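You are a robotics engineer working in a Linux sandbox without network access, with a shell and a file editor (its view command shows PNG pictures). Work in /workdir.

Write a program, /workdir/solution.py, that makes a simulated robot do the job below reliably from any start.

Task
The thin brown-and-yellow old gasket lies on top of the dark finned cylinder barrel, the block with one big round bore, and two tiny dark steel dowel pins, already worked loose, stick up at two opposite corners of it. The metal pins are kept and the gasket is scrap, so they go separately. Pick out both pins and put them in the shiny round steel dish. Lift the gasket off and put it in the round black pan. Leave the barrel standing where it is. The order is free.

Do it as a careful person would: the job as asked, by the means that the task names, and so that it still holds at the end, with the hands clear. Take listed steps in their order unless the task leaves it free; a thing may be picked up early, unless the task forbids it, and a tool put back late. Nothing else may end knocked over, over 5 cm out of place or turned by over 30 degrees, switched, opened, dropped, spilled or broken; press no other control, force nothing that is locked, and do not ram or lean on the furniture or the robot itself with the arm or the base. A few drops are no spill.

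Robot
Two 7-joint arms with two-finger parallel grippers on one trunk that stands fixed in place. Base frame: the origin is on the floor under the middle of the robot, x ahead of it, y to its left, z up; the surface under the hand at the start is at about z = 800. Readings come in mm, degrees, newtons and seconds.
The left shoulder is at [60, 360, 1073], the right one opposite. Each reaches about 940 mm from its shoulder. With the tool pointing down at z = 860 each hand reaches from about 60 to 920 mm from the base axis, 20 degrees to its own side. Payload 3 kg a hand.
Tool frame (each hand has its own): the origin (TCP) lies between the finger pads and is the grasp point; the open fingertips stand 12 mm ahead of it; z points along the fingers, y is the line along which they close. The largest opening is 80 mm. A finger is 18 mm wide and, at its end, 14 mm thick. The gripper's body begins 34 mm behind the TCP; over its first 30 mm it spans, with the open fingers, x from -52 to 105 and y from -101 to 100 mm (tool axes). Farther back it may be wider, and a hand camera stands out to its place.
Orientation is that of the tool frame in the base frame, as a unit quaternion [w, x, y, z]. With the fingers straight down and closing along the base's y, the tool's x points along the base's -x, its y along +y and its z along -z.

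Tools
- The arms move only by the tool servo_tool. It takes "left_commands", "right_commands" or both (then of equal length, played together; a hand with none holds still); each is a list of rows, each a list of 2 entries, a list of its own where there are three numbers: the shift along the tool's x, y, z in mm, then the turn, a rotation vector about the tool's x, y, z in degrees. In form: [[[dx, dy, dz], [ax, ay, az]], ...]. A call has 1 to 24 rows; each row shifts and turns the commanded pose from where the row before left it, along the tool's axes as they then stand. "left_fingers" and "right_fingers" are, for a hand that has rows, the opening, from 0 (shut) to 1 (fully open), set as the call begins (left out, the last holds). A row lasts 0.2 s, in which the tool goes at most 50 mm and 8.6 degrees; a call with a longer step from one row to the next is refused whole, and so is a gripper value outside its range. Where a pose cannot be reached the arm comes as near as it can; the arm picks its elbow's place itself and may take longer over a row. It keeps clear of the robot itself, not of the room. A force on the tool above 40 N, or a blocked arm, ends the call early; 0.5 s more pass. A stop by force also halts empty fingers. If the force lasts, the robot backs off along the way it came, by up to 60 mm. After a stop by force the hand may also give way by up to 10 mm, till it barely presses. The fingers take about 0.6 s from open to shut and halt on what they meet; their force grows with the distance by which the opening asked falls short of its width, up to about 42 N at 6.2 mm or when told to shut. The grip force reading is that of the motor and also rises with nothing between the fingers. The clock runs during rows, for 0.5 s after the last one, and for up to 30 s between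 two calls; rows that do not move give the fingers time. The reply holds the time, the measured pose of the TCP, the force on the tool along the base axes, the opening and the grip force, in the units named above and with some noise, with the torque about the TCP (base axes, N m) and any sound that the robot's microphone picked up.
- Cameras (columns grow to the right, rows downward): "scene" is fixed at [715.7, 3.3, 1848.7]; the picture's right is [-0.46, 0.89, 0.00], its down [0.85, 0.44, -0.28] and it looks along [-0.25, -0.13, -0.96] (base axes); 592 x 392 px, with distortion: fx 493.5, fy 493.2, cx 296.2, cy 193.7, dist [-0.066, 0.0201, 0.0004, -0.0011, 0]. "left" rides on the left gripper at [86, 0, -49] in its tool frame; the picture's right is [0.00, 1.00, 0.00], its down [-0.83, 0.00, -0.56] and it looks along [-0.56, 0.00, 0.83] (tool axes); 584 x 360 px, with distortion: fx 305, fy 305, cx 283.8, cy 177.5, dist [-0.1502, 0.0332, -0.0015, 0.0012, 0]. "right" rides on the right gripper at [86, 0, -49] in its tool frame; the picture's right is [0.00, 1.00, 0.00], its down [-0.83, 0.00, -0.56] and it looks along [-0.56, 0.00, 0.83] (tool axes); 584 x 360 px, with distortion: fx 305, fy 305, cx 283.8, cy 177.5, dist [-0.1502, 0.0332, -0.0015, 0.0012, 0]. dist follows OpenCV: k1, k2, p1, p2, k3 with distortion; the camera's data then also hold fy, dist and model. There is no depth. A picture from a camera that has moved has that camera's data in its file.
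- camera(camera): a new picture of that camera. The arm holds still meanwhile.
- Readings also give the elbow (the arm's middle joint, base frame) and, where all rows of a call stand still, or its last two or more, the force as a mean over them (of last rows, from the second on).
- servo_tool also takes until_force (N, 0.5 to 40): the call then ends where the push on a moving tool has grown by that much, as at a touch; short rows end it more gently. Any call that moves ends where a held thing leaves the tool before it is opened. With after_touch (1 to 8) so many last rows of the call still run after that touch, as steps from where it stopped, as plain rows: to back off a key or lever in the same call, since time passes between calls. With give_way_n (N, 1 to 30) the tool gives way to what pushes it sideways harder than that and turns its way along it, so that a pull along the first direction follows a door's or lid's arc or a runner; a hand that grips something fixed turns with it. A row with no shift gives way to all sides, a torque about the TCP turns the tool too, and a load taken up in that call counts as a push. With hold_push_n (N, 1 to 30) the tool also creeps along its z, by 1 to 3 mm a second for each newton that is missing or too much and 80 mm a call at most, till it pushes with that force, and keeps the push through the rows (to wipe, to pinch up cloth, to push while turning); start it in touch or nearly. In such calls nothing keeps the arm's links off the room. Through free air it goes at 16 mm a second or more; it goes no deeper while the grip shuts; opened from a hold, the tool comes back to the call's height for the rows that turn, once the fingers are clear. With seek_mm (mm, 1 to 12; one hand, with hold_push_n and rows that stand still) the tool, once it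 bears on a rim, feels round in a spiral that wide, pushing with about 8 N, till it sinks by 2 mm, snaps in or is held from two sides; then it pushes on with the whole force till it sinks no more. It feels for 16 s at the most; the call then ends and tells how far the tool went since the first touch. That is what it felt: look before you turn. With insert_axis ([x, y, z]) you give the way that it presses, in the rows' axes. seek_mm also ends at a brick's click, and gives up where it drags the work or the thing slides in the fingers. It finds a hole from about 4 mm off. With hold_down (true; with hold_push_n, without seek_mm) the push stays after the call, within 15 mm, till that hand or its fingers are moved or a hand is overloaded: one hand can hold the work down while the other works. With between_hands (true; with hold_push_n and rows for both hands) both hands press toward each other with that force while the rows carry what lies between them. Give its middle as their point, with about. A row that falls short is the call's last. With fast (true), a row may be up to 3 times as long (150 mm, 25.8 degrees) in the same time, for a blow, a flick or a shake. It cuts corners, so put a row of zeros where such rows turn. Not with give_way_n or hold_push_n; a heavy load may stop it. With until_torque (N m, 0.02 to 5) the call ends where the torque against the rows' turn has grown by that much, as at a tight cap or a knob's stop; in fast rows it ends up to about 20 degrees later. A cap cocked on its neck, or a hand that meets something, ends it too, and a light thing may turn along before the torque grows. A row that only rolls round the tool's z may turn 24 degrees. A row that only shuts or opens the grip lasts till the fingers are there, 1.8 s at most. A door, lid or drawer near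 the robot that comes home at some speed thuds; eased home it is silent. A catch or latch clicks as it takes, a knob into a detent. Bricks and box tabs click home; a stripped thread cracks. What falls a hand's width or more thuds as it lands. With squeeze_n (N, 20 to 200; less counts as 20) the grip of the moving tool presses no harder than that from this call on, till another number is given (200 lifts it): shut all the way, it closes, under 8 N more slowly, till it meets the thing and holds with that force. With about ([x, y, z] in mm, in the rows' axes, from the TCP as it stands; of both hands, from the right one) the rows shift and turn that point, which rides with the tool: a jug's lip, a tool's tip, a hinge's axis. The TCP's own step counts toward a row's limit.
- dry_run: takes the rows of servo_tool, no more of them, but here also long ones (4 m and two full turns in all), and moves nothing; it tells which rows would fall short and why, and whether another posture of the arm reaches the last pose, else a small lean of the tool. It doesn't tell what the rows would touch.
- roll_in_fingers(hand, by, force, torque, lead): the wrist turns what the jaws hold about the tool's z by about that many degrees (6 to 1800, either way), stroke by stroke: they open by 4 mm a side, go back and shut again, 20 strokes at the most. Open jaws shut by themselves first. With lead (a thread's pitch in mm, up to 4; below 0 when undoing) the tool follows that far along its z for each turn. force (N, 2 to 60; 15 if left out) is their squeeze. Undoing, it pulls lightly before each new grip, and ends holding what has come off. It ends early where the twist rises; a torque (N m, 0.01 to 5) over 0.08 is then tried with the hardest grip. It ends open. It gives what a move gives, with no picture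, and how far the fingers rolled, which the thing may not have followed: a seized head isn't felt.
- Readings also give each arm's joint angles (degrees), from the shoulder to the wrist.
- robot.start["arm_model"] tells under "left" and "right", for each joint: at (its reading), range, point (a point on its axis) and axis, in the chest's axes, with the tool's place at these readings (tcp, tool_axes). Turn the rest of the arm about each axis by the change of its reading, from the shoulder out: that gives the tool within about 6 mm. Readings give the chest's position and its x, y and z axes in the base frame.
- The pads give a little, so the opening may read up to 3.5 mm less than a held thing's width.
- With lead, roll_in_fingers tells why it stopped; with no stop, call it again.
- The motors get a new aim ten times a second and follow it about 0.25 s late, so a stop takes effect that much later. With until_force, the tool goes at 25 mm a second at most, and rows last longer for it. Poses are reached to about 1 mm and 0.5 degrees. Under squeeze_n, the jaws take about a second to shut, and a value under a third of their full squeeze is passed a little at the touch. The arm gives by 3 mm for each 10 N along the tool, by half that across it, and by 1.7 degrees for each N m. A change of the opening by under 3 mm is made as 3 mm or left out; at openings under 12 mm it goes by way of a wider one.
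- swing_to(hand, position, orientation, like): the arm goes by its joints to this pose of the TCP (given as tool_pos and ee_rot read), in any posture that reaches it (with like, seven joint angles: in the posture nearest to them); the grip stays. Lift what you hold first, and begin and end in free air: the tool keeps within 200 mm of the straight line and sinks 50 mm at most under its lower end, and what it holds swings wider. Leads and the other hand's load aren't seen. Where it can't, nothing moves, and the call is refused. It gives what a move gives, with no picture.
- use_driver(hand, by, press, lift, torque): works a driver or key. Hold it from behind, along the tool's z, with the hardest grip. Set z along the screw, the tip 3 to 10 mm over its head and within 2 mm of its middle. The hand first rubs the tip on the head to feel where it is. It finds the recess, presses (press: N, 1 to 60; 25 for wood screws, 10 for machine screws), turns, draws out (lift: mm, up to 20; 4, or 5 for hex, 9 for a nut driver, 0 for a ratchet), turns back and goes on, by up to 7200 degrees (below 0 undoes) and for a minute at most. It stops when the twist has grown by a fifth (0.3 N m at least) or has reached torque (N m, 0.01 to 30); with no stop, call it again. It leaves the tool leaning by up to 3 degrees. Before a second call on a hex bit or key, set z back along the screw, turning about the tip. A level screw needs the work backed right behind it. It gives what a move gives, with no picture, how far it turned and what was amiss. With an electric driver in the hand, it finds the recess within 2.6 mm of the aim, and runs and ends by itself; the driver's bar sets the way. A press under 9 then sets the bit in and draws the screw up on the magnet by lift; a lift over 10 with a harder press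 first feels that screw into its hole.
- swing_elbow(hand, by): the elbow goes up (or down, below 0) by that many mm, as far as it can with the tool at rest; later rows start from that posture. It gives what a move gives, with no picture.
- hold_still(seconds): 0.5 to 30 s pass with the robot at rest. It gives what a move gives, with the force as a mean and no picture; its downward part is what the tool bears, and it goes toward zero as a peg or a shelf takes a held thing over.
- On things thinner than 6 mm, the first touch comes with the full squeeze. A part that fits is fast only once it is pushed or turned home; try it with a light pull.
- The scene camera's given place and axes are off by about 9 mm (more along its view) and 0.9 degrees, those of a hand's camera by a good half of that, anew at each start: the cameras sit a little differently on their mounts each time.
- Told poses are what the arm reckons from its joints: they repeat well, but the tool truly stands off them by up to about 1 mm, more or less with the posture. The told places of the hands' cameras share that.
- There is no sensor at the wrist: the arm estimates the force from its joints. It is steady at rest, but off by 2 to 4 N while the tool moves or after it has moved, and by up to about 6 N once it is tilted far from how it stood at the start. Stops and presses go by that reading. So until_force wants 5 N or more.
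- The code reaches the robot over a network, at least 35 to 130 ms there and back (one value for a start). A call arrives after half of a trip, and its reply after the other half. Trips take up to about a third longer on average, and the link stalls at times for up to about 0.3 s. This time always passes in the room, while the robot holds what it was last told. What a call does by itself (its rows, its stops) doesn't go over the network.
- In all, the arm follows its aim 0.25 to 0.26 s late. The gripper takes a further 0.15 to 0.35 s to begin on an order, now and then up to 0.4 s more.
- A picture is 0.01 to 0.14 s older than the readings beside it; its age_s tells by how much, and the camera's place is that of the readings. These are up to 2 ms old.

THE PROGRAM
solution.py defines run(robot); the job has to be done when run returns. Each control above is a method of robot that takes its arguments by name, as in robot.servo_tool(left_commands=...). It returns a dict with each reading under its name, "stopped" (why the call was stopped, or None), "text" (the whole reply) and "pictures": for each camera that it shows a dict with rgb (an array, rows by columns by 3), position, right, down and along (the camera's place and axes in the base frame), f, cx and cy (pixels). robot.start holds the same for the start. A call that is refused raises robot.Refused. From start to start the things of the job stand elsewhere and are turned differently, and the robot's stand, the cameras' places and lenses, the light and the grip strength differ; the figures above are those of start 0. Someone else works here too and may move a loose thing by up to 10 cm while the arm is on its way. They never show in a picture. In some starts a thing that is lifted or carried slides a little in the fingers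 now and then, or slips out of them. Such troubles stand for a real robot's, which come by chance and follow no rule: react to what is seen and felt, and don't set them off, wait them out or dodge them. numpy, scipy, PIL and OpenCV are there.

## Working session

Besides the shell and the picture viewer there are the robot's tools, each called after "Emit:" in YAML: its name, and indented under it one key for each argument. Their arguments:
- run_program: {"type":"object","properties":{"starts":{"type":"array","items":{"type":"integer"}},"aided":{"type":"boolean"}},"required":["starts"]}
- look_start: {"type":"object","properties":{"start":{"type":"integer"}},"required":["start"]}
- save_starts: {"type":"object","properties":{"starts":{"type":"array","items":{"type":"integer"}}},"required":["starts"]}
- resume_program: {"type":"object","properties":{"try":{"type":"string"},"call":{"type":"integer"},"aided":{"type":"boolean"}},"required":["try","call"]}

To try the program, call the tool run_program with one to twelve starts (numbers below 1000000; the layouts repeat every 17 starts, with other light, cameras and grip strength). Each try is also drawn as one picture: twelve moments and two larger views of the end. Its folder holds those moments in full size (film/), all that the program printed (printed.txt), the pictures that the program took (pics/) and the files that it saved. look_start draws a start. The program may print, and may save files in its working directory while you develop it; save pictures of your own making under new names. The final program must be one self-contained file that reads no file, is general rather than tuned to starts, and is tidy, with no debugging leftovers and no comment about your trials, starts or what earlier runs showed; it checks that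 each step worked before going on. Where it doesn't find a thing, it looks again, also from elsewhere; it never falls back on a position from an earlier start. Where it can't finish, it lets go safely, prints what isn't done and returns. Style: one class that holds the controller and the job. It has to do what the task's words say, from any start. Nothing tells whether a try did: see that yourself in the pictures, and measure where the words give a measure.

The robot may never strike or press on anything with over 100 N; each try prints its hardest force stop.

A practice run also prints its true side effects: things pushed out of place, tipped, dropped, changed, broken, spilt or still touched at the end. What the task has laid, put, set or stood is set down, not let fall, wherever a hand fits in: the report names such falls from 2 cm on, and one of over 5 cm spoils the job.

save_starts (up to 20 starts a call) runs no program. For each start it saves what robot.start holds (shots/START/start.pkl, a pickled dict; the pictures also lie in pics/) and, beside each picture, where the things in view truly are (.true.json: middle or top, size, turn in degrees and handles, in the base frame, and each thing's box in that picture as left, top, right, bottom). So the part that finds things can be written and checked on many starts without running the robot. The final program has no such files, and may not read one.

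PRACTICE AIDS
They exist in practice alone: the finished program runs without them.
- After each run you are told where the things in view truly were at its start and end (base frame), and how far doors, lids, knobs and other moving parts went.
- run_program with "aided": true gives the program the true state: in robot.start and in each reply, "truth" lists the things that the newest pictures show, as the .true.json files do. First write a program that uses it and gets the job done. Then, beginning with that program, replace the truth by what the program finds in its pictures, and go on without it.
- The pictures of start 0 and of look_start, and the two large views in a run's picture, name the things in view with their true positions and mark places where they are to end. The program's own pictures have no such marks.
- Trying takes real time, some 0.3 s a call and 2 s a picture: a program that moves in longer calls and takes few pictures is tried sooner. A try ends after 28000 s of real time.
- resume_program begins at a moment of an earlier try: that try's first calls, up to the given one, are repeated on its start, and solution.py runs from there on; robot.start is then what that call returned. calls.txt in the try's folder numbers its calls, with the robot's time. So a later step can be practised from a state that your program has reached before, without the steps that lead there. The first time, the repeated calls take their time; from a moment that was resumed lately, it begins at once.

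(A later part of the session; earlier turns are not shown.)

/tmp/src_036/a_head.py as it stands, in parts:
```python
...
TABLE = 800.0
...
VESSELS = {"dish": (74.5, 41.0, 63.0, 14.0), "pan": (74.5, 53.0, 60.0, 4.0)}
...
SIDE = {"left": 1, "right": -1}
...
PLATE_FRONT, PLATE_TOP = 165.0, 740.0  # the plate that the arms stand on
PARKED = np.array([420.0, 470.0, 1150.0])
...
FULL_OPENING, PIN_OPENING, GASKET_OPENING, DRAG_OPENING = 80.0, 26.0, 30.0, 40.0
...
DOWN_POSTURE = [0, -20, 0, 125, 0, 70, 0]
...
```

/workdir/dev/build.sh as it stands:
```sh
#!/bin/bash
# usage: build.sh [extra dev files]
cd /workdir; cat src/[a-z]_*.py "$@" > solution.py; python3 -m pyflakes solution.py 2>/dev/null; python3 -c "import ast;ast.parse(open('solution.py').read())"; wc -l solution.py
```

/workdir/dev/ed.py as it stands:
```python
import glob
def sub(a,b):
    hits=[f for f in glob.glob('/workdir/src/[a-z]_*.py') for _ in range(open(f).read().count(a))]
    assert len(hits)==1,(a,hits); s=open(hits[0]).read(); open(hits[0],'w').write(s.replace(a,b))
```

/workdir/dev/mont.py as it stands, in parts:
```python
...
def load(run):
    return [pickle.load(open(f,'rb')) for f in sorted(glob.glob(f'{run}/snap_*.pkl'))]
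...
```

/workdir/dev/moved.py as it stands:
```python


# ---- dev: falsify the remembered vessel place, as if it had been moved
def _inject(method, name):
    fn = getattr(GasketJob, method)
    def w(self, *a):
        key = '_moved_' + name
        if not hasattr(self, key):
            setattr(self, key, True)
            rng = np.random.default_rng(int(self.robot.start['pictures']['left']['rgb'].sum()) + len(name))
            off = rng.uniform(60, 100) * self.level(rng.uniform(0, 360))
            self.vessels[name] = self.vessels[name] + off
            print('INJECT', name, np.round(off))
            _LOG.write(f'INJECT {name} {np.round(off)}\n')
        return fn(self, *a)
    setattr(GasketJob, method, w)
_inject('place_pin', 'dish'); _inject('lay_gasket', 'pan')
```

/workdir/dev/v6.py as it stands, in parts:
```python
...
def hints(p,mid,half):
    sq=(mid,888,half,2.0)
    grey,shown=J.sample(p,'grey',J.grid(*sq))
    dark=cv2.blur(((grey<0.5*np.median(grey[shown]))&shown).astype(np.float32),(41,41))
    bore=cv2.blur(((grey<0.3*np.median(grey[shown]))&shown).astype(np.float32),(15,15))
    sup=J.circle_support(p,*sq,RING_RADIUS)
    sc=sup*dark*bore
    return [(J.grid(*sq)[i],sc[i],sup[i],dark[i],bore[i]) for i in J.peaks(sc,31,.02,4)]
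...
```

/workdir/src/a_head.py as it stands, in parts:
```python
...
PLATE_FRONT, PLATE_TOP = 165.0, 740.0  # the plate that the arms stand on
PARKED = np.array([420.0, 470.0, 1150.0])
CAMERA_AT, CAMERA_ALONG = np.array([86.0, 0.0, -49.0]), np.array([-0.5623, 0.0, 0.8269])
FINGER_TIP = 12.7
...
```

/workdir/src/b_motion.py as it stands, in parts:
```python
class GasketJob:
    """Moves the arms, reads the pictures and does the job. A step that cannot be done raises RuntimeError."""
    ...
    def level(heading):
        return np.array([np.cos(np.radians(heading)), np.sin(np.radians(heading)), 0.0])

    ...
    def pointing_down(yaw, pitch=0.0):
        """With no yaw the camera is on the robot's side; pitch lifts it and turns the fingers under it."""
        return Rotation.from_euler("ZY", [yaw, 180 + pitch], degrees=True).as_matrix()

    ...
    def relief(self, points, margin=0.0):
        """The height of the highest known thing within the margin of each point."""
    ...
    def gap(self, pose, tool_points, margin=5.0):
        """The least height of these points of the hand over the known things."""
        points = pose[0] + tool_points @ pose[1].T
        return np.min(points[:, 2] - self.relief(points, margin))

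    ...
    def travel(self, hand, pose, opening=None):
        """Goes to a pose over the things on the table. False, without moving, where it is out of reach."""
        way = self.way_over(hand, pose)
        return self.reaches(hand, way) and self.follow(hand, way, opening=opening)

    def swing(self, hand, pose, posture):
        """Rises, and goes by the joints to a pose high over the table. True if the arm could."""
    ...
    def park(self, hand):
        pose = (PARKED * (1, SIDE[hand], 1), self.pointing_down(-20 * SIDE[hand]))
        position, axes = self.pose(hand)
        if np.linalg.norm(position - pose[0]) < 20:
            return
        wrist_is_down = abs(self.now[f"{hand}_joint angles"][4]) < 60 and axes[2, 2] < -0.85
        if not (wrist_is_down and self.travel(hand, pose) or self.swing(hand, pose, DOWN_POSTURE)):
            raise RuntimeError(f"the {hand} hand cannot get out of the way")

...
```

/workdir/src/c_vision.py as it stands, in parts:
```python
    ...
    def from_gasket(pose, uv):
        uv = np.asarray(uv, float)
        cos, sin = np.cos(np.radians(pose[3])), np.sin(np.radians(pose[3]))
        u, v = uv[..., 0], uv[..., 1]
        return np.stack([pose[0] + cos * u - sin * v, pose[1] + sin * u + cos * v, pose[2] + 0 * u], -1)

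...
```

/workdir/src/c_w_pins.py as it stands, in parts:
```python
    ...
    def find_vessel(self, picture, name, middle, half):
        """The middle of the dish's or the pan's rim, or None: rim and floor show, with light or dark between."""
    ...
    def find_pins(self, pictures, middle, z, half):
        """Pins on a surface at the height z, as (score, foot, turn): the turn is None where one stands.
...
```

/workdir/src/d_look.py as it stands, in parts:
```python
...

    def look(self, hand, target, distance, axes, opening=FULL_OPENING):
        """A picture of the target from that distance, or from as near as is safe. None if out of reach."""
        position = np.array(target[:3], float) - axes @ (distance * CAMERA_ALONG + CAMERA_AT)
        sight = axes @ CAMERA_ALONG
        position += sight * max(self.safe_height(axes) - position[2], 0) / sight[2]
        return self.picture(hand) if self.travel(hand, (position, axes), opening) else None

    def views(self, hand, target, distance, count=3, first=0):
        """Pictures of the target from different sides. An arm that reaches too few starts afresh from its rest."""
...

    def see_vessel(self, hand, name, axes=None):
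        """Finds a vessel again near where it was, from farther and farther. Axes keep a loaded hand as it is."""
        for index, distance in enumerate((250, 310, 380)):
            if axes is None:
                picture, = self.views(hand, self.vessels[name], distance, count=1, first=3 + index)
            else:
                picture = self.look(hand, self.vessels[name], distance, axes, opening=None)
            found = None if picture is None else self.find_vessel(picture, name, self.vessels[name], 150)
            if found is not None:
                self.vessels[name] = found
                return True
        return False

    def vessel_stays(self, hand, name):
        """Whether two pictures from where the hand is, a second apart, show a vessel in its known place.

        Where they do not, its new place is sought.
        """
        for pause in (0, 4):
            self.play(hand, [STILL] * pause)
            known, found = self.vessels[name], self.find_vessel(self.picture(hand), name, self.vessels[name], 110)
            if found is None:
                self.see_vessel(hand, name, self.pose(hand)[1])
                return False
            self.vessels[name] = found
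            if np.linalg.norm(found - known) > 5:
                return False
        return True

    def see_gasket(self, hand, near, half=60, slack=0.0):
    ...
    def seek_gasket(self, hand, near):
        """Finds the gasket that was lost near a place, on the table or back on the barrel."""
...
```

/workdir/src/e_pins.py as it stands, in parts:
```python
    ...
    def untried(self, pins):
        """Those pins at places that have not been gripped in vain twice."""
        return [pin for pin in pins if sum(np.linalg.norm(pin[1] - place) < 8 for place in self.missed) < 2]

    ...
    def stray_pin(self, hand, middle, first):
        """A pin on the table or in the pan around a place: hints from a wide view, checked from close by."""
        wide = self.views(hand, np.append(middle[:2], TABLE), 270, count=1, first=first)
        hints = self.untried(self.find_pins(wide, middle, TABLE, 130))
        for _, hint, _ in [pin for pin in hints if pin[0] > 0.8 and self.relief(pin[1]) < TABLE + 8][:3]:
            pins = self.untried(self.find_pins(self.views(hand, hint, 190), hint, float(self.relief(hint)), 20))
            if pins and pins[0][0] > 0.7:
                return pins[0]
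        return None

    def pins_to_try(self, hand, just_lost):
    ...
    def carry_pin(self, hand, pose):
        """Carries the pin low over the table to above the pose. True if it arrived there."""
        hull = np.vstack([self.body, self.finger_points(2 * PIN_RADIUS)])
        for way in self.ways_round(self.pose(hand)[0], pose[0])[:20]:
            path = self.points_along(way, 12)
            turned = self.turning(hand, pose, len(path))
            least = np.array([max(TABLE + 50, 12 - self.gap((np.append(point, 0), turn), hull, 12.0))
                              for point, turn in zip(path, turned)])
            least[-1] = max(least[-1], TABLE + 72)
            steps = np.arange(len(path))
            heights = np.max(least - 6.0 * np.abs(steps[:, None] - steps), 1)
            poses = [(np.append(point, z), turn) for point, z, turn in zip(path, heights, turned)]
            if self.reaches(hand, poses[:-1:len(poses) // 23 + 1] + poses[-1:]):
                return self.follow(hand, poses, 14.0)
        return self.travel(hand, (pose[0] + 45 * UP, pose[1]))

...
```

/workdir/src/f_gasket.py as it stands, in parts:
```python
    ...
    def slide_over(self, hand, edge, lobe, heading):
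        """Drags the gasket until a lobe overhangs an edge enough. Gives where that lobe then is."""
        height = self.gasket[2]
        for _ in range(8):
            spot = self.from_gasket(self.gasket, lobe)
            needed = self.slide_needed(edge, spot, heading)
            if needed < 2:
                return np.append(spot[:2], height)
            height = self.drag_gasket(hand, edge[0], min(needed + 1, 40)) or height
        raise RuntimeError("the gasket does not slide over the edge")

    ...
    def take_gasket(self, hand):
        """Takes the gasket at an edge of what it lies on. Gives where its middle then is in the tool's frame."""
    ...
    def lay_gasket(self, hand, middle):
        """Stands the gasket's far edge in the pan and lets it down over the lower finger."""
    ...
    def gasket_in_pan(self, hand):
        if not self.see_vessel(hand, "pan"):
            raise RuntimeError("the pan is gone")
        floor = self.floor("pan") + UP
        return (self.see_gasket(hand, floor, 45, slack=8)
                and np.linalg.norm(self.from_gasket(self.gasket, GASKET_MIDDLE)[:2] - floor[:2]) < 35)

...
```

```bash
cd /workdir; python3 - <<'E'
exec(open('dev/ed.py').read())
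sub('''            least = np.array([max(TABLE + 50, 12 - self.gap((np.append(point, 0), turn), hull, 12.0))
                              for point, turn in zip(path, turned)])
            least[-1] = max(least[-1], TABLE + 72)
''','''            # The fingers keep above the dish's rim wherever someone may have moved that.
            near_dish = np.linalg.norm(path - self.vessels["dish"][:2], axis=1) < VESSELS["dish"][0] + 115
            least = np.maximum(TABLE + np.where(near_dish, 62, 50),
                               [12 - self.gap((np.append(point, 0), turn), hull, 12.0)
                                for point, turn in zip(path, turned)])
            least[-1] = max(least[-1], TABLE + 72)
''')
sub('''        hints = self.untried(self.find_pins(wide, middle, TABLE, 130))
        for _, hint, _ in [pin for pin in hints if pin[0] > 0.8 and self.relief(pin[1]) < TABLE + 8][:3]:
            pins = self.untried(self.find_pins(self.views(hand, hint, 190), hint, float(self.relief(hint)), 20))
            if pins and pins[0][0] > 0.7:
                return pins[0]
        return None
''','''        hints = [foot for score, foot, _ in self.untried(self.find_pins(wide, middle, TABLE, 130))
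                 if score > 0.8 and self.relief(foot) < TABLE + 8 and foot[0] > PLATE_FRONT + 60]
        for hint in hints[:3]:
            with suppress(RuntimeError):
                pins = self.untried(self.find_pins(self.views(hand, hint, 190), hint, float(self.relief(hint)), 20))
                if pins and pins[0][0] > 0.7:
                    return pins[0]
        return None
''')
E
awk 'length>120{print FILENAME":"FNR": "length": "$0}' src/*.py; dev/build.sh dev/trace.py dev/moved.py
```

```text
1203 solution.py
```

Emit:
run_program:
  starts: [114,120,121,122,123,124]

```text
start 114: the program ran to its end; ended at 236 s after 219 calls; force stops 0; side effects: none; picture: runs/041_start114/film.png
truly, at the start (base frame, mm): dowel pin middle [545.0, -30.0, 896.0], turned -90.0 degrees; steel parts dish middle [392.0, -216.0, 821.0], turned -64.0 degrees; dowel pin middle [515.0, 30.0, 896.0], turned -90.0 degrees; old head gasket middle [545.0, -6.0, 889.0], turned -90.0 degrees; drain pan middle [490.0, 198.0, 826.0], turned 140.0 degrees; cylinder barrel middle [540.0, -2.0, 844.0], turned -90.0 degrees; air filter box middle [684.0, 488.0, 843.0], turned -90.0 degrees; bottle cap middle [847.0, 188.0, 843.0], turned 149.0 degrees; petrol bottle middle [782.0, 79.0, 843.0], turned 149.0 degrees; pliers middle [870.0, 370.0, 808.0], turned 38.0 degrees; pressure plate middle [634.0, 595.0, 812.0], turned -90.0 degrees
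truly, at the end (base frame, mm): dowel pin middle [368.0, -226.0, 821.0], turned -101.0 degrees; steel parts dish middle [392.0, -216.0, 821.0], turned -64.0 degrees; dowel pin middle [394.0, -214.0, 821.0], turned -112.0 degrees; old head gasket middle [492.0, 196.0, 805.0], turned -71.0 degrees; drain pan middle [491.0, 199.0, 826.0], turned 140.0 degrees; air filter box middle [684.0, 488.0, 843.0], turned -90.0 degrees
INJECT dish [-88.   7.   0.]
Both pins are in the dish.
INJECT pan [-34. -86.   0.]
The gasket is in the pan.

start 120: the program ran to its end; ended at 290 s after 235 calls; force stops 0; side effects: none; picture: runs/041_start120/film.png
truly, at the start (base frame, mm): dowel pin middle [595.0, -80.0, 896.0], turned -90.0 degrees; steel parts dish middle [496.0, -413.0, 821.0], turned -150.0 degrees; dowel pin middle [565.0, -20.0, 896.0], turned -90.0 degrees; old head gasket middle [595.0, -56.0, 889.0], turned -90.0 degrees; drain pan middle [466.0, 173.0, 826.0], turned 120.0 degrees; cylinder barrel middle [590.0, -52.0, 844.0], turned -90.0 degrees; petrol bottle middle [832.0, 29.0, 843.0], turned 149.0 degrees; air filter box middle [734.0, 438.0, 843.0], turned -90.0 degrees; bottle cap middle [897.0, 138.0, 843.0], turned 149.0 degrees
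truly, at the end (base frame, mm): dowel pin middle [469.0, -410.0, 821.0], turned -142.0 degrees; steel parts dish middle [496.0, -413.0, 821.0], turned -150.0 degrees; dowel pin middle [498.0, -412.0, 821.0], turned -144.0 degrees; old head gasket middle [472.0, 173.0, 805.0], turned -71.0 degrees; drain pan middle [469.0, 178.0, 826.0], turned 120.0 degrees; air filter box middle [734.0, 438.0, 843.0], turned -90.0 degrees; pressure plate middle [684.0, 545.0, 812.0], turned -90.0 degrees; large spanner middle [650.0, 625.0, 804.0], turned 144.0 degrees
INJECT dish [ 53. -73.   0.]
Both pins are in the dish.
INJECT pan [-34. -68.   0.]
The gasket is in the pan.

start 121: the program ran to its end; ended at 506 s after 614 calls; force stops 7, the hardest at 59 N; side effects: old head gasket was let fall 4 cm into its place; picture: runs/041_start121/film.png
truly, at the start (base frame, mm): dowel pin middle [545.0, 70.0, 896.0], turned -90.0 degrees; steel parts dish middle [764.0, -143.0, 821.0], turned 118.0 degrees; dowel pin middle [515.0, 130.0, 896.0], turned -90.0 degrees; old head gasket middle [545.0, 94.0, 889.0], turned -90.0 degrees; drain pan middle [480.0, 287.0, 826.0], turned 134.0 degrees; cylinder barrel middle [540.0, 98.0, 844.0], turned -90.0 degrees; air filter box middle [684.0, 588.0, 843.0], turned -90.0 degrees; petrol bottle middle [782.0, 179.0, 843.0], turned 149.0 degrees; bottle cap middle [847.0, 288.0, 843.0], turned 149.0 degrees
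truly, at the end (base frame, mm): dowel pin middle [740.0, -151.0, 821.0], turned -118.0 degrees; steel parts dish middle [764.0, -143.0, 821.0], turned 118.0 degrees; dowel pin middle [765.0, -142.0, 821.0], turned -118.0 degrees; old head gasket middle [400.0, 369.0, 801.0], turned -55.0 degrees; drain pan middle [481.0, 257.0, 826.0], turned 133.0 degrees; air filter box middle [684.0, 588.0, 843.0], turned -90.0 degrees
INJECT dish [79.  1.  0.]
Both pins are in the dish.
INJECT pan [-58.  62.   0.]
Not done: the gasket is not in the pan (the gasket cannot be brought to the table's edge).

start 122: the program ran to its end; ended at 256 s after 203 calls; force stops 0; side effects: none; picture: runs/041_start122/film.png
truly, at the start (base frame, mm): dowel pin middle [695.0, -80.0, 896.0], turned -90.0 degrees; steel parts dish middle [517.0, -349.0, 821.0], turned -68.0 degrees; dowel pin middle [665.0, -20.0, 896.0], turned -90.0 degrees; old head gasket middle [695.0, -56.0, 889.0], turned -90.0 degrees; drain pan middle [595.0, 124.0, 826.0], turned -10.0 degrees; cylinder barrel middle [690.0, -52.0, 844.0], turned -90.0 degrees
truly, at the end (base frame, mm): dowel pin middle [491.0, -350.0, 821.0], turned -114.0 degrees; steel parts dish middle [517.0, -349.0, 821.0], turned -68.0 degrees; dowel pin middle [519.0, -349.0, 821.0], turned -119.0 degrees; old head gasket middle [597.0, 121.0, 805.0], turned -73.0 degrees; drain pan middle [596.0, 125.0, 826.0], turned -11.0 degrees
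INJECT dish [-49.  74.   0.]
Both pins are in the dish.
INJECT pan [-22.  97.   0.]
The gasket is in the pan.

start 123: the program ran to its end; ended at 246 s after 196 calls; force stops 0; side effects: none; picture: runs/041_start123/film.png
truly, at the start (base frame, mm): dowel pin middle [495.0, 20.0, 896.0], turned -90.0 degrees; steel parts dish middle [602.0, -268.0, 821.0], turned 116.0 degrees; dowel pin middle [465.0, 80.0, 896.0], turned -90.0 degrees; old head gasket middle [495.0, 44.0, 889.0], turned -90.0 degrees; drain pan middle [444.0, 283.0, 826.0], turned 61.0 degrees; cylinder barrel middle [490.0, 48.0, 844.0], turned -90.0 degrees; petrol bottle middle [732.0, 129.0, 843.0], turned 149.0 degrees; air filter box middle [634.0, 538.0, 843.0], turned -90.0 degrees; bottle cap middle [797.0, 238.0, 843.0], turned 149.0 degrees
truly, at the end (base frame, mm): dowel pin middle [576.0, -273.0, 821.0], turned -125.0 degrees; steel parts dish middle [602.0, -268.0, 821.0], turned 116.0 degrees; dowel pin middle [606.0, -266.0, 821.0], turned -126.0 degrees; old head gasket middle [449.0, 280.0, 805.0], turned -65.0 degrees; drain pan middle [445.0, 285.0, 826.0], turned 61.0 degrees; air filter box middle [634.0, 538.0, 843.0], turned -90.0 degrees; pressure plate middle [584.0, 645.0, 812.0], turned -90.0 degrees; large spanner middle [550.0, 725.0, 804.0], turned 144.0 degrees
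INJECT dish [82. 52.  0.]
Both pins are in the dish.
INJECT pan [-53. -38.   0.]
Not done: the gasket is not in the pan (the left hand cannot get out of the way).

start 124: the program ran to its end; ended at 563 s after 405 calls; force stops 0; side effects: none; picture: runs/041_start124/film.png
truly, at the start (base frame, mm): dowel pin middle [545.0, -80.0, 896.0], turned -90.0 degrees; steel parts dish middle [702.0, -373.0, 821.0], turned 74.0 degrees; dowel pin middle [515.0, -20.0, 896.0], turned -90.0 degrees; old head gasket middle [545.0, -56.0, 889.0], turned -90.0 degrees; drain pan middle [464.0, 414.0, 826.0], turned -136.0 degrees; cylinder barrel middle [540.0, -52.0, 844.0], turned -90.0 degrees; petrol bottle middle [782.0, 29.0, 843.0], turned 149.0 degrees; air filter box middle [684.0, 438.0, 843.0], turned -90.0 degrees; bottle cap middle [847.0, 138.0, 843.0], turned 149.0 degrees
truly, at the end (base frame, mm): dowel pin middle [694.0, -396.0, 821.0], turned -118.0 degrees; steel parts dish middle [702.0, -373.0, 821.0], turned 74.0 degrees; dowel pin middle [705.0, -371.0, 821.0], turned -121.0 degrees; old head gasket middle [317.0, 51.0, 801.0], turned -51.0 degrees; drain pan middle [464.0, 414.0, 826.0], turned -136.0 degrees; air filter box middle [684.0, 438.0, 843.0], turned -90.0 degrees; pressure plate middle [634.0, 545.0, 812.0], turned -90.0 degrees; large spanner middle [600.0, 625.0, 804.0], turned 144.0 degrees; engine bracket middle [605.0, 648.0, 802.0], turned 144.0 degrees
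INJECT dish [ 25. -83.   0.]
Both pins are in the dish.
INJECT pan [-89.  36.   0.]
Not done: the gasket is not in the pan (the gasket does not slide over the edge).
```

```bash
cd /workdir; for s in 121 123 124; do echo == $s; sed -n '/INJECT pan/,$p' runs/041_start$s/log.txt | grep -v "picture" | cut -c1-210 | head -34; done
```

```text
== 121
INJECT pan [-58.  62.   0.]
  > lay_gasket left [-25.7, 0.0, 40.3]
    follow left ([396.4, 364.4, 996.1],z[0.46, 0.37, -0.81]) 16.00 -> True | t225.4 p[397.6, 364.4, 995.6] F[0.3, 0.3, 0.9] w1.0  q[25, -45, -24, 173, -70, 42, 4]
    > vessel_stays left pan
      find_vessel pic pan [419.5, 350.0, 853.0] 110 -> None cpu0.0
      > see_vessel left pan z[0.46, 0.36, -0.81]
        reaches left ([313.1, 336.0, 980.8],z[0.46, 0.36, -0.81]) -> False
        reaches left ([269.4, 344.7, 1021.0],z[0.46, 0.36, -0.81]) -> False
        reaches left ([218.4, 354.8, 1067.9],z[0.46, 0.36, -0.81]) -> False
      < see_vessel False
    < vessel_stays False
    > holds_gasket left
    < holds_gasket True
    reaches left ([389.5, 358.9, 895.8],z[0.46, 0.37, -0.81]) -> False
    reaches left ([392.8, 366.4, 895.8],z[0.54, 0.23, -0.81]) -> False
    follow left ([393.4, 357.9, 996.1],z[0.35, 0.47, -0.81]) 16.00 -> True | t230.0 p[393.1, 357.4, 996.1] F[0.7, 0.9, -0.7] w1.0  q[27, -40, -17, 170, -61, 51, 17]
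    > vessel_stays left pan
      find_vessel pic pan [419.5, 350.0, 853.0] 110 -> None cpu0.0
      > see_vessel left pan z[0.35, 0.47, -0.81]
        reaches left ([320.5, 307.9, 980.6],z[0.35, 0.47, -0.81]) -> False
        reaches left ([276.0, 304.5, 1020.7],z[0.35, 0.47, -0.81]) -> False
        reaches left ([224.2, 300.6, 1067.6],z[0.35, 0.47, -0.81]) -> False
      < see_vessel False
    < vessel_stays False
    > holds_gasket left
    < holds_gasket True
    reaches left ([389.5, 358.9, 895.8],z[0.46, 0.37, -0.81]) -> False
    reaches left ([392.8, 366.4, 895.8],z[0.54, 0.23, -0.81]) -> False
    follow left ([393.4, 357.9, 996.1],z[0.35, 0.47, -0.81]) 16.00 -> True | t234.4 p[393.7, 358.4, 996.1] F[0.7, 0.7, -0.7] w1.0  q[27, -40, -17, 170, -61, 51, 17]
    > vessel_stays left pan
      find_vessel pic pan [419.5, 350.0, 853.0] 110 -> None cpu0.0
      > see_vessel left pan z[0.35, 0.47, -0.81]
        reaches left ([320.5, 307.9, 980.6],z[0.35, 0.47, -0.81]) -> False
        reaches left ([276.0, 304.5, 1020.7],z[0.35, 0.47, -0.81]) -> False
== 123
INJECT pan [-53. -38.   0.]
  > lay_gasket left [-26.2, 0.0, 39.9]
    follow left ([373.0, 265.2, 996.5],z[0.55, 0.21, -0.81]) 16.00 -> True | t214.3 p[373.3, 265.6, 996.6] F[0.1, -0.2, 0.4] w1.1  q[-45, -52, 55, 155, -131, -32, 83]
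    > vessel_stays left pan
      find_vessel pic pan [390.6, 243.9, 853.0] 110 -> [442.6, 283.9, 853.0] cpu0.0
    < vessel_stays False
    > holds_gasket left
    < holds_gasket True
    follow left ([422.2, 302.5, 996.5],z[0.52, 0.28, -0.81]) 16.00 -> True | t219.3 p[422.3, 302.9, 996.3] F[-1.5, 0.4, 0.6] w1.1  q[-61, -48, 62, 148, -130, -31, 84]
    > vessel_stays left pan
      find_vessel pic pan [442.6, 283.9, 853.0] 110 -> [442.6, 281.9, 853.0] cpu0.0
      find_vessel pic pan [442.6, 281.9, 853.0] 110 -> [442.6, 281.9, 853.0] cpu0.0
    < vessel_stays True
    > holds_gasket left
    < holds_gasket True
    follow left ([422.2, 302.5, 898.4],z[0.52, 0.28, -0.81]) 5.00 -> True | t229.4 p[422.1, 302.6, 897.8] F[-0.9, 0.4, 1.1] w1.1  q[-65, -32, 75, 155, -122, -8, 78]
    follow left ([422.2, 302.5, 883.4],z[0.52, 0.28, -0.81]) 2.00 -> False | t231.7 p[422.1, 302.5, 885.6] F[-1.0, 1.2, 2.7] w1.1 he force on the tool changed by q[-69, -30, 80, 154, -124, -6, 82]
    grip left 40.00 -> None | t233.7 p[422.1, 302.5, 885.6] F[-0.9, 1.5, 1.7] w40.0 
    grip left 80.00 -> None | t235.5 p[422.1, 302.5, 885.6] F[-0.9, 1.4, 1.7] w79.9 
    follow left ([414.4, 298.3, 897.7],z[0.51, 0.28, -0.81]) 3.00 -> True | t237.1 p[414.4, 298.3, 897.7] F[-1.7, 0.4, 0.4] w79.9  q[-64, -34, 76, 155, -124, -10, 83]
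    follow left ([414.4, 298.3, 987.7],z[0.51, 0.28, -0.81]) 15.00 -> True | t238.9 p[414.6, 298.1, 987.6] F[-0.4, 0.2, 0.5] w79.9  q[-60, -49, 62, 150, -129, -31, 85]
  < lay_gasket None
  > swing left ([420.0, 470.0, 1150.0],z[0.0, -0.0, -1.0]) (0,-20,0,..7,0)
    follow left ([414.6, 298.1, 1080.0],z[0.51, 0.28, -0.81]) 30.00 -> False | t240.1 p[415.2, 299.2, 1046.7] F[-1.7, 1.1, 1.1] w79.9  q[-47, -37, 56, 141, -164, -32, 119]
  < swing False | t240.1 p[415.2, 299.2, 1046.7] F[-1.7, 1.1, 1.1] w79.9  q[-47, -37, 56, 141, -164, -32, 119]
  ! move_gasket RuntimeError('the left hand cannot get out of the way')
> let_go left
  > swing left ([420.0, 470.0, 1150.0],z[0.0, -0.0, -1.0]) (0,-20,0,..7,0)
    follow left ([415.2, 299.2, 1080.0],z[0.52, 0.28, -0.81]) 30.00 -> False | t240.9 p[415.6, 299.9, 1048.3] F[-1.2, 1.1, 0.3] w79.9  q[-46, -37, 55, 141, -164, -32, 118]
  < swing True | t245.5 p[420.3, 469.5, 1150.4] F[0.2, 0.5, 1.5] w79.9  q[11, -36, -22, 138, -13, 75, -24]
< let_go None
> let_go right
< let_go None
== 124
INJECT pan [-89.  36.   0.]
  > lay_gasket left [-26.0, 0.0, 40.1]
    reaches left ([343.1, 447.5, 895.7],z[0.33, 0.48, -0.81]) -> False
    reaches left ([344.2, 455.6, 895.7],z[0.45, 0.38, -0.81]) -> False
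    reaches left ([344.2, 439.3, 895.7],z[0.2, 0.55, -0.81]) -> False
    reaches left ([347.3, 463.3, 895.7],z[0.53, 0.25, -0.81]) -> False
    follow left ([348.1, 440.5, 995.9],z[0.05, 0.59, -0.81]) 16.00 -> False | t250.0 p[399.2, 245.1, 995.8] F[-1.1, -0.4, 0.7] w0.0 the held thing left the tool; t q[45, -28, -10, 163, -63, 58, 40]
    > holds_gasket left
    < holds_gasket False
  < lay_gasket None
  > swing left ([420.0, 470.0, 1150.0],z[0.0, -0.0, -1.0]) (0,-20,0,..7,0)
    follow left ([399.2, 245.2, 1080.0],z[0.5, 0.51, -0.7]) 30.00 -> True | t253.7 p[399.1, 245.1, 1080.2] F[0.0, 1.3, 0.0] w0.0  q[46, -38, -7, 158, -55, 68, 27]
  < swing True | t255.7 p[419.8, 470.6, 1149.4] F[-1.2, 0.2, 0.8] w0.0  q[11, -36, -23, 138, -13, 76, -24]
  > gasket_in_pan left
    > see_vessel left pan
      follow left ([364.9, 454.3, 1019.5],z[-0.21, 0.15, -0.97]) -> True | t258.4 p[365.6, 453.3, 1019.9] F[-1.9, 0.1, 0.4] w80.0  q[11, -33, -22, 155, -23, 70, -30]
      find_vessel pic pan [374.7, 447.5, 853.0] 150 -> [464.7, 413.5, 853.0] cpu0.0
    < see_vessel True
    > see_gasket left [464.7, 413.5, 805.0] 45
      follow left ([433.9, 413.5, 927.7],z[0.0, 0.0, -1.0]) -> True | t262.1 p[433.8, 414.5, 927.6] F[-1.9, 0.7, 1.7] w80.0  q[12, -15, -22, 158, -10, 36, -1]
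      find_gasket pic [464.7, 413.5, 805.0] 805.00 45 8 -> ([456.2, 376.0, 800.2, 34.3],0.37) cpu0.3
      find_outline pic [464.7, 413.5, 805.0] 805.00 45 -> ([475.7, 382.5, 805.0, -122.0],0.23) cpu0.2
      follow left ([466.9, 412.0, 929.6],z[-0.21, 0.15, -0.97]) -> True | t266.3 p[467.1, 411.3, 929.2] F[-2.0, 1.0, 0.9] w80.0  q[17, -4, -21, 145, -14, 51, -28]
      find_gasket pic [464.7, 413.5, 805.0] 805.00 45 8 -> ([438.3, 387.8, 810.0, -110.4],0.36) cpu0.3
      find_outline pic [464.7, 413.5, 805.0] 805.00 45 -> ([446.7, 384.5, 805.0, -160.0],0.28) cpu0.2
    < see_gasket False
  < gasket_in_pan False
  > seek_gasket left [399.2, 245.2, 995.8]
    follow left ([376.0, 261.5, 1013.7],z[-0.21, 0.15, -0.97]) -> True | t270.4 p[376.0, 261.1, 1013.8] F[0.5, 1.3, 0.1] w80.0  q[28, -25, -8, 151, -7, 69, -9]
    find_gasket pic [399.2, 245.2, 800.0] 801.20 160 0.00 -> ([400.6, 187.6, 801.2, 41.1],0.63) cpu0.1
    find_outline pic [399.2, 245.2, 800.0] 801.20 160 -> ([400.2, 187.2, 801.2, 40.0],0.92) cpu0.2
    > see_gasket left [400.2, 187.2, 801.2, 40.0]
      follow left ([366.9, 187.2, 927.7],z[0.0, 0.0, -1.0]) -> True | t274.4 p[366.6, 187.2, 928.0] F[1.2, 1.6, 0.3] w80.0  q[27, -19, 1, 163, 0, 35, 28]
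      find_gasket pic [400.2, 187.2, 801.2, 40.0] 801.20 60 0.00 -> ([400.3, 187.0, 801.2, 41.0],0.56) cpu0.1
```

```bash
cd /workdir; sed -n '/> seek_gasket/,$p' runs/041_start124/log.txt | grep "drag_gasket\|slide_over\|bring_to\|table_edge\|push\|find_outline\|< lower\|! " | cut -c1-175 | head -70; tail -22 runs/041_start123/calls.txt
```

```text
    find_outline pic [399.2, 245.2, 800.0] 801.20 160 -> ([400.2, 187.2, 801.2, 40.0],0.92) cpu0.2
      find_outline pic [400.2, 187.2, 801.2, 40.0] 801.20 60 -> ([400.2, 187.2, 801.2, 40.0],0.91) cpu0.2
    > see_table_edge left
      find_table_edge (pic,pic,pic) [282.6, 60.0, 800.0] 117.60 -> ((180.50,-270.11),0.92) cpu0.2
    < see_table_edge None
    > bring_to_table_edge left
      > drag_gasket left -118.93 80
        < lower (True,-0.80)
        push t301.3 p[371.3, 135.0, 812.5] F[2.1, 4.7, 8.9] T[-0.15, -0.15, 0.25] None ||  
          find_outline pic [380.9, 152.2, 801.2] 801.20 100.00 -> ([392.9, 171.2, 801.2, 40.0],0.89) cpu0.2
      < drag_gasket 799.80
      > drag_gasket right -119.41 80
        < lower (True,-0.50)
        push t328.7 p[365.3, 121.1, 813.3] F[3.6, 3.6, 12.3] T[-0.07, 0.39, -0.06] None ||  
          find_outline pic [373.2, 136.3, 801.2] 801.20 100.00 -> ([373.2, 129.3, 801.2, 38.0],0.91) cpu0.2
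      < drag_gasket 800.60
      > drag_gasket right -121.42 80
        < lower (True,-0.60)
        push t348.3 p[342.5, 80.4, 813.4] F[1.5, 3.0, 9.4] T[-0.02, 0.16, -0.01] None ||  
          find_outline pic [352.4, 95.2, 801.2] 801.20 100.00 -> ([350.4, 93.2, 801.2, 38.0],0.92) cpu0.2
      < drag_gasket 800.70
      > drag_gasket right -120.84 65.52
        < lower (True,-0.40)
        push t367.3 p[327.5, 54.7, 813.2] F[2.8, 0.7, 9.1] T[0.08, 0.22, 0.14] None ||  
          find_outline pic [333.6, 65.1, 801.2] 801.20 92.76 -> ([340.6, 77.1, 801.2, 40.0],0.90) cpu0.2
      < drag_gasket 800.50
      > drag_gasket right -120.23 46.84
        < lower (True,-0.50)
        push t386.4 p[329.6, 55.9, 813.1] F[1.8, 2.4, 10.9] T[-0.16, 0.18, 0.06] None ||  
          find_outline pic [328.8, 56.8, 801.2] 801.20 83.42 -> ([327.8, 54.8, 801.2, 40.0],0.91) cpu0.2
      < drag_gasket 800.40
      > drag_gasket right -120.61 21.19
        < lower (True,-0.30)
        push t404.9 p[328.3, 55.7, 813.3] F[0.9, 2.1, 7.1] T[0.05, 0.13, 0.09] None ||  
          find_outline pic [322.4, 45.7, 801.2] 801.20 70.60 -> ([325.4, 50.7, 801.2, 40.0],0.91) cpu0.2
      < drag_gasket 800.60
      > drag_gasket right -120.74 16.43
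        < lower (True,-0.50)
        push t422.5 p[328.2, 56.1, 813.5] F[4.2, 4.4, 8.6] T[-0.06, 0.43, -0.14] None ||  
          find_outline pic [321.2, 43.7, 801.2] 801.20 68.21 -> ([322.2, 45.7, 801.2, 40.0],0.90) cpu0.2
      < drag_gasket 800.80
    < bring_to_table_edge None
    > slide_over left (180.50,-270.11) (-26,25) 360.50
      > drag_gasket left 180.50 27.98
        < lower (True,-0.80)
        push t448.4 p[314.6, 45.6, 812.8] F[4.4, 1.1, 8.8] T[0.38, -0.03, 0.02] None ||  
          find_outline pic [308.2, 45.5, 801.2] 801.20 73.99 -> ([310.2, 47.5, 801.2, 40.0],0.87) cpu0.2
      < drag_gasket 800.10
      > drag_gasket left 180.50 16.01
        < lower (True,-1.00)
        push t464.5 p[314.5, 47.3, 813.0] F[3.6, 1.2, 7.1] T[0.16, 0.15, 0.22] None ||  
          find_outline pic [302.2, 47.5, 801.2] 801.20 68.00 -> ([306.2, 46.5, 801.2, 40.0],0.86) cpu0.2
      < drag_gasket 800.30
      > drag_gasket left 180.50 12.00
        < lower (True,-1.10)
        push t479.8 p[316.1, 46.1, 813.0] F[3.4, 0.3, 9.1] T[0.32, 0.09, 0.06] None ||  
          find_outline pic [300.2, 46.4, 801.2] 801.20 66.00 -> ([305.2, 46.4, 801.2, 40.0],0.85) cpu0.2
      < drag_gasket 800.30
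      > drag_gasket left 180.50 11.00
        < lower (True,-0.90)
        push t495.3 p[316.0, 45.6, 812.9] F[4.8, 0.0, 9.0] T[0.49, 0.06, 0.16] None ||  
          find_outline pic [299.7, 46.4, 801.2] 801.20 65.50 -> ([302.7, 46.4, 801.2, 40.0],0.87) cpu0.2
      < drag_gasket 800.20
      > drag_gasket left 180.50 8.50
        < lower (True,-1.10)
        push t510.4 p[315.7, 46.4, 812.7] F[3.5, 1.2, 5.8] T[0.24, 0.2, 0.25] None ||  
          find_outline pic [298.4, 46.3, 801.2] 801.20 64.25 -> ([301.4, 46.3, 801.2, 40.0],0.88) cpu0.2
      < drag_gasket 800.00
      > drag_gasket left 180.50 7.25
        < lower (True,-0.80)
174 216.1 s servo_tool
175 216.9 s servo_tool
176 217.7 s servo_tool
177 217.8 s dry_run
178 219.3 s servo_tool
179 220.1 s servo_tool
180 220.2 s camera
181 221.6 s servo_tool
182 222.4 s servo_tool
183 222.5 s camera
184 223.3 s servo_tool
185 224.1 s servo_tool
186 224.8 s servo_tool
187 229.4 s servo_tool
188 231.7 s servo_tool
189 233.7 s servo_tool
190 235.5 s servo_tool
191 237.1 s servo_tool
192 238.9 s servo_tool
193 240.1 s servo_tool
194 240.9 s servo_tool
195 245.5 s swing_to
```

```bash
cd /workdir; cat > dev/e17.py <<'E'


def run(robot):
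    j = GasketJob(robot); hand = 'left'
    print(j.now['left_joint angles'], j.now['left_tool_pos'])
    for off, yaw in (((0,0,0),-20), ((80,-80,0),-20), ((0,0,0),-60), ((0,0,0),20), ((0,0,-70),-20), ((100,-150,-70),0)):
        pose = (PARKED + off, j.pointing_down(yaw))
        try:
            j.now = robot.swing_to(hand=hand, position=pose[0].tolist(), like=DOWN_POSTURE,
                                   orientation=np.roll(Rotation.from_matrix(pose[1]).as_quat(), 1).tolist())
            print(off, yaw, 'ok', j.now['stopped'], j.now['left_joint angles']); break
        except robot.Refused as e:
            print(off, yaw, 'refused', e)
E
dev/build.sh dev/e17.py; grep -h "drag_gasket left\|slide_over left" runs/039_start10[1-6]/log.txt | cut -c1-80; grep -h -A12 "> drag_gasket" runs/039_start10[1-3]/log.txt | grep "find_gasket\|> drag" | cut -c1-120
```

```text
1152 solution.py
    > slide_over left (180.32,-584.17) (-26,25) 360.32
      > drag_gasket left 180.32 31.00
      > drag_gasket left 180.32 6.91
    > slide_over left (179.95,-483.47) (-26,25) 359.95
      > drag_gasket left 179.95 31.00
      > drag_gasket left 179.95 10.70
      > drag_gasket left 179.95 3.49
    > slide_over left (180.26,-533.23) (-26,25) 360.26
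      > drag_gasket left 180.26 31.00
      > drag_gasket left 180.26 8.03
    > slide_over left (180.25,-483.27) (-26,25) 360.25
      > drag_gasket left 180.25 31.00
      > drag_gasket left 180.25 9.06
    > slide_over left (179.95,-636.22) (-26,25) 359.95
      > drag_gasket left 179.95 31.00
      > drag_gasket left 179.95 12.00
      > drag_gasket left 179.95 4.55
    > slide_over left (179.82,-435.25) (-26,25) 359.82
      > drag_gasket left 179.82 31.00
      > drag_gasket left 179.82 10.85
      > drag_gasket left 180.32 31.00
          find_gasket pic [613.9, 47.8, 889.4] 889.44 75.50 0.00 -> ([605.5, 47.3, 889.4, 0.8],0.67) cpu0.0
      > drag_gasket left 180.32 6.91
          find_gasket pic [602.1, 47.3, 889.4] 889.44 63.45 0.00 -> ([601.2, 47.5, 889.4, 0.6],0.71) cpu0.0
      > drag_gasket left 179.95 31.00
          find_gasket pic [513.5, -1.2, 889.2] 889.20 75.50 0.00 -> ([508.6, -1.5, 889.2, -0.2],0.83) cpu0.0
      > drag_gasket left 179.95 10.70
          find_gasket pic [503.3, -1.5, 889.2] 889.20 65.35 0.00 -> ([501.4, -1.7, 889.2, -0.3],0.85) cpu0.0
      > drag_gasket left 179.95 3.49
          find_gasket pic [499.6, -1.7, 889.2] 889.20 61.74 0.00 -> ([500.5, -2.1, 889.2, -0.3],0.89) cpu0.0
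      > drag_gasket left 180.26 31.00
          find_gasket pic [563.5, -51.2, 889.8] 889.83 75.50 0.00 -> ([556.0, -51.9, 889.8, 0.3],0.75) cpu0.0
      > drag_gasket left 180.26 8.03
          find_gasket pic [552.0, -52.0, 889.8] 889.83 64.01 0.00 -> ([550.5, -52.1, 889.8, 0.8],0.75) cpu0.0
```

Emit:
resume_program:
  try: "041_start123"
  call: 193

```text
start 123: the program ran to its end; ended at 245 s after 2 calls; force stops 0; side effects: none; picture: runs/042_start123/film.png
truly, at the start (base frame, mm): dowel pin middle [495.0, 20.0, 896.0], turned -90.0 degrees; steel parts dish middle [602.0, -268.0, 821.0], turned 116.0 degrees; dowel pin middle [465.0, 80.0, 896.0], turned -90.0 degrees; old head gasket middle [495.0, 44.0, 889.0], turned -90.0 degrees; drain pan middle [444.0, 283.0, 826.0], turned 61.0 degrees; cylinder barrel middle [490.0, 48.0, 844.0], turned -90.0 degrees; petrol bottle middle [732.0, 129.0, 843.0], turned 149.0 degrees; air filter box middle [634.0, 538.0, 843.0], turned -90.0 degrees; bottle cap middle [797.0, 238.0, 843.0], turned 149.0 degrees
truly, at the end (base frame, mm): dowel pin middle [576.0, -273.0, 821.0], turned -125.0 degrees; steel parts dish middle [602.0, -268.0, 821.0], turned 116.0 degrees; dowel pin middle [606.0, -266.0, 821.0], turned -126.0 degrees; old head gasket middle [449.0, 280.0, 805.0], turned -65.0 degrees; drain pan middle [445.0, 285.0, 826.0], turned 61.0 degrees; air filter box middle [634.0, 538.0, 843.0], turned -90.0 degrees; pressure plate middle [584.0, 645.0, 812.0], turned -90.0 degrees
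[-47.0, -37.7, 56.3, 141.0, -164.3, -32.8, 119.3] [415.0, 299.3, 1046.9]
(0, 0, 0) -20 refused it found no way there; nothing moved
(80, -80, 0) -20 ok None [15.5, -22.5, -16.9, 129.4, -6.8, 72.1, -18.1]
```

```bash
cd /workdir; python3 - <<'E'
exec(open('dev/ed.py').read())
sub('''PARKED = np.array([420.0, 470.0, 1150.0])
''','''PARKING = np.array([(420.0, 470.0, 1150.0), (500.0, 390.0, 1150.0), (520.0, 500.0, 1180.0), (420.0, 380.0, 1110.0)])
''')
sub('''        pose = (PARKED * (1, SIDE[hand], 1), self.pointing_down(-20 * SIDE[hand]))
        position, axes = self.pose(hand)
        if np.linalg.norm(position - pose[0]) < 20:
            return
''','''        """Takes the hand out of the way, to the first parking place that the arm finds a way to."""
        poses = [(place * (1, SIDE[hand], 1), self.pointing_down(-20 * SIDE[hand])) for place in PARKING]
        position, axes = self.pose(hand)
        if np.linalg.norm(position - poses[0][0]) < 20:
            return
''')
sub('''        if not (wrist_is_down and self.travel(hand, pose) or self.swing(hand, pose, DOWN_POSTURE)):
''','''        if not (wrist_is_down and self.travel(hand, poses[0])
                or any(self.swing(hand, pose, DOWN_POSTURE) for pose in poses)):
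''')
sub('''    def see_vessel(self, hand, name, axes=None):
        """Finds a vessel again near where it was, from farther and farther. Axes keep a loaded hand as it is."""
        for index, distance in enumerate((250, 310, 380)):
            if axes is None:
                picture, = self.views(hand, self.vessels[name], distance, count=1, first=3 + index)
            else:
                picture = self.look(hand, self.vessels[name], distance, axes, opening=None)
            found = None if picture is None else self.find_vessel(picture, name, self.vessels[name], 150)
            if found is not None:
                self.vessels[name] = found
                return True
        return False
''','''    def locate_vessel(self, name, pictures):
        """Takes a vessel's place from the first of the pictures that shows it near where it was. True if one does."""
        for picture in pictures:
            found = self.find_vessel(picture, name, self.vessels[name], 130)
            if found is not None:
                self.vessels[name] = found
                return True
        return False

    def see_vessel(self, hand, name):
        """Finds a vessel again, from farther and farther."""
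        return self.locate_vessel(name, (self.views(hand, self.vessels[name], distance, count=1, first=first)[0]
                                         for distance, first in ((250, 3), (310, 4), (380, 5))))

    def pictures_around(self, hand):
        """Pictures from above and around where the hand is. It keeps its axes and its load."""
        position, axes = self.pose(hand)
        position[2] = max(position[2], TABLE + 160)
        for offset in [np.zeros(3)] + [80 * self.level(heading) for heading in range(0, 360, 60)]:
            if self.travel(hand, (position + offset, axes)):
                yield self.picture(hand)
''')
sub('''            known, found = self.vessels[name], self.find_vessel(self.picture(hand), name, self.vessels[name], 110)
            if found is None:
                self.see_vessel(hand, name, self.pose(hand)[1])
                return False
            self.vessels[name] = found
            if np.linalg.norm(found - known) > 5:
                return False
        return True
''','''            known = self.vessels[name]
            if not self.locate_vessel(name, [self.picture(hand)]):
                self.locate_vessel(name, self.pictures_around(hand))
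                return False
            if np.linalg.norm(self.vessels[name] - known) > 5:
                return False
        return True
''')
sub('''    def look(self, hand, target, distance, axes, opening=FULL_OPENING):''','''    def look(self, hand, target, distance, axes):''')
sub('''self.travel(hand, (position, axes), opening) else None''','''self.travel(hand, (position, axes), FULL_OPENING) else None''')
sub('''        for _ in range(8):
            spot = self.from_gasket(self.gasket, lobe)''','''        for slippage in (1, 1, 3, 6, 9, 12, 15, 15):
            spot = self.from_gasket(self.gasket, lobe)''')
sub('''min(needed + 1, 40)''','''min(needed + slippage, 40)''')
E
grep -n "PARKED\|see_vessel" src/*.py | cut -c1-140; cat dev/e15.py; grep -n "calibrate\|find_vessel pic dish" runs/041_start124/log.txt | tail -3 | cut -c1-200; grep -n " 25[3-6]\.[0-9] s" runs/041_start124/calls.txt
```

```text
src/d_look.py:37:                    if not self.see_vessel(hand, name):
src/d_look.py:56:    def see_vessel(self, hand, name):
src/e_pins.py:24:        if not self.see_vessel(hand, "dish"):
src/f_gasket.py:187:        if not self.see_vessel(hand, "pan"):
src/f_gasket.py:195:        self.see_vessel(hand, "pan")

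def run(robot):
    J = GasketJob(robot); h = 'left'
    J.barrel = np.array([529.5, 48.2, 889.1, 0.5]); J.vessels = {'dish': np.array([492., -384, 841]), 'pan': np.array([385., 369, 853])}
    J.mount['left'] = np.array([0.1, 4.1, 2.2, 0.3, 0.0, 0.1])
    J.mount['right'] = np.array([-4.8, -4.0, -10.7, -0.3, -0.1, 0.1])
    print(J.seek_gasket(h, np.array([330, 180, 800.])), J.gasket)
    J.lay_gasket("left", J.take_gasket("left")); J.park("left"); print(J.gasket_in_pan("left"))
125:      find_vessel pic dish [703.0, -371.3, 841.0] 110 -> [703.0, -371.3, 841.0] cpu0.0
140:        find_vessel pic dish [703.0, -371.3, 841.0] 150 -> [701.0, -373.3, 841.0] cpu0.0
171:    calibrate  -> ([527.7, -50.3, 888.8, 0.3],0.91) mount [1.8, -2.4, -2.1, 0.2, -0.3, -0.1]
201:201 253.7 s servo_tool
202:202 255.7 s swing_to
203:203 255.8 s dry_run
```

```bash
cd /workdir; grep "calibrate" runs/041_start124/log.txt | cut -c1-120; cat > dev/e18.py <<'E'

def run(robot):
    J = GasketJob(robot); h = 'left'
    J.barrel = np.array([527.7, -50.3, 888.8, 0.3]); J.vessels = {'dish': np.array([701., -373, 841]), 'pan': np.array([464., 413, 853])}
    J.mount['left'] = np.array([1.8, -2.4, -2.1, 0.2, -0.3, -0.1])
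    print(J.seek_gasket(h, np.array([399, 245, 800.])), J.gasket)
    J.lay_gasket("left", J.take_gasket("left")); J.park("left"); print(J.gasket_in_pan("left"))
E
dev/build.sh dev/trace.py dev/e18.py
```

```text
        calibrate  -> ([530.1, -50.4, 891.2, -0.1],0.90) mount [-1.1, 2.1, 5.5, -0.1, -0.2, -0.1]
        calibrate  -> ([530.0, -50.1, 890.0, -0.1],0.92) mount [-0.8, 1.3, 6.5, -0.1, -0.3, -0.1]
    calibrate  -> ([527.7, -50.3, 888.8, 0.3],0.91) mount [1.8, -2.4, -2.1, 0.2, -0.3, -0.1]
1203 solution.py
```

Emit:
resume_program:
  try: "041_start124"
  call: 202

```text
start 124: the program crashed; ended at 562 s after 191 calls; force stops 1, the hardest at 40 N; side effects: gasket on the floor; picture: runs/043_start124/film.png
truly, at the start (base frame, mm): dowel pin middle [545.0, -80.0, 896.0], turned -90.0 degrees; steel parts dish middle [702.0, -373.0, 821.0], turned 74.0 degrees; dowel pin middle [515.0, -20.0, 896.0], turned -90.0 degrees; old head gasket middle [545.0, -56.0, 889.0], turned -90.0 degrees; drain pan middle [464.0, 414.0, 826.0], turned -136.0 degrees; cylinder barrel middle [540.0, -52.0, 844.0], turned -90.0 degrees; petrol bottle middle [782.0, 29.0, 843.0], turned 149.0 degrees; air filter box middle [684.0, 438.0, 843.0], turned -90.0 degrees; bottle cap middle [847.0, 138.0, 843.0], turned 149.0 degrees
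truly, at the end (base frame, mm): dowel pin middle [694.0, -396.0, 821.0], turned -118.0 degrees; steel parts dish middle [702.0, -373.0, 821.0], turned 74.0 degrees; dowel pin middle [705.0, -371.0, 821.0], turned -121.0 degrees; drain pan middle [464.0, 414.0, 826.0], turned -136.0 degrees; cylinder barrel middle [540.0, -52.0, 844.0], turned -90.0 degrees
True [399.  187.  801.2  42. ]
Traceback (most recent call last):
  File "solution.py", line 1203, in run
    J.lay_gasket("left", J.take_gasket("left")); J.park("left"); print(J.gasket_in_pan("left"))
                         ~~~~~~~~~~~~~^^^^^^^^
  File "solution.py", line 1169, in w
    try: r = fn(self, *a, **k)
             ~~^^^^^^^^^^^^^^^
  File "solution.py", line 1046, in take_gasket
    raise RuntimeError("the gasket cannot be gripped")
RuntimeError: the gasket cannot be gripped
```

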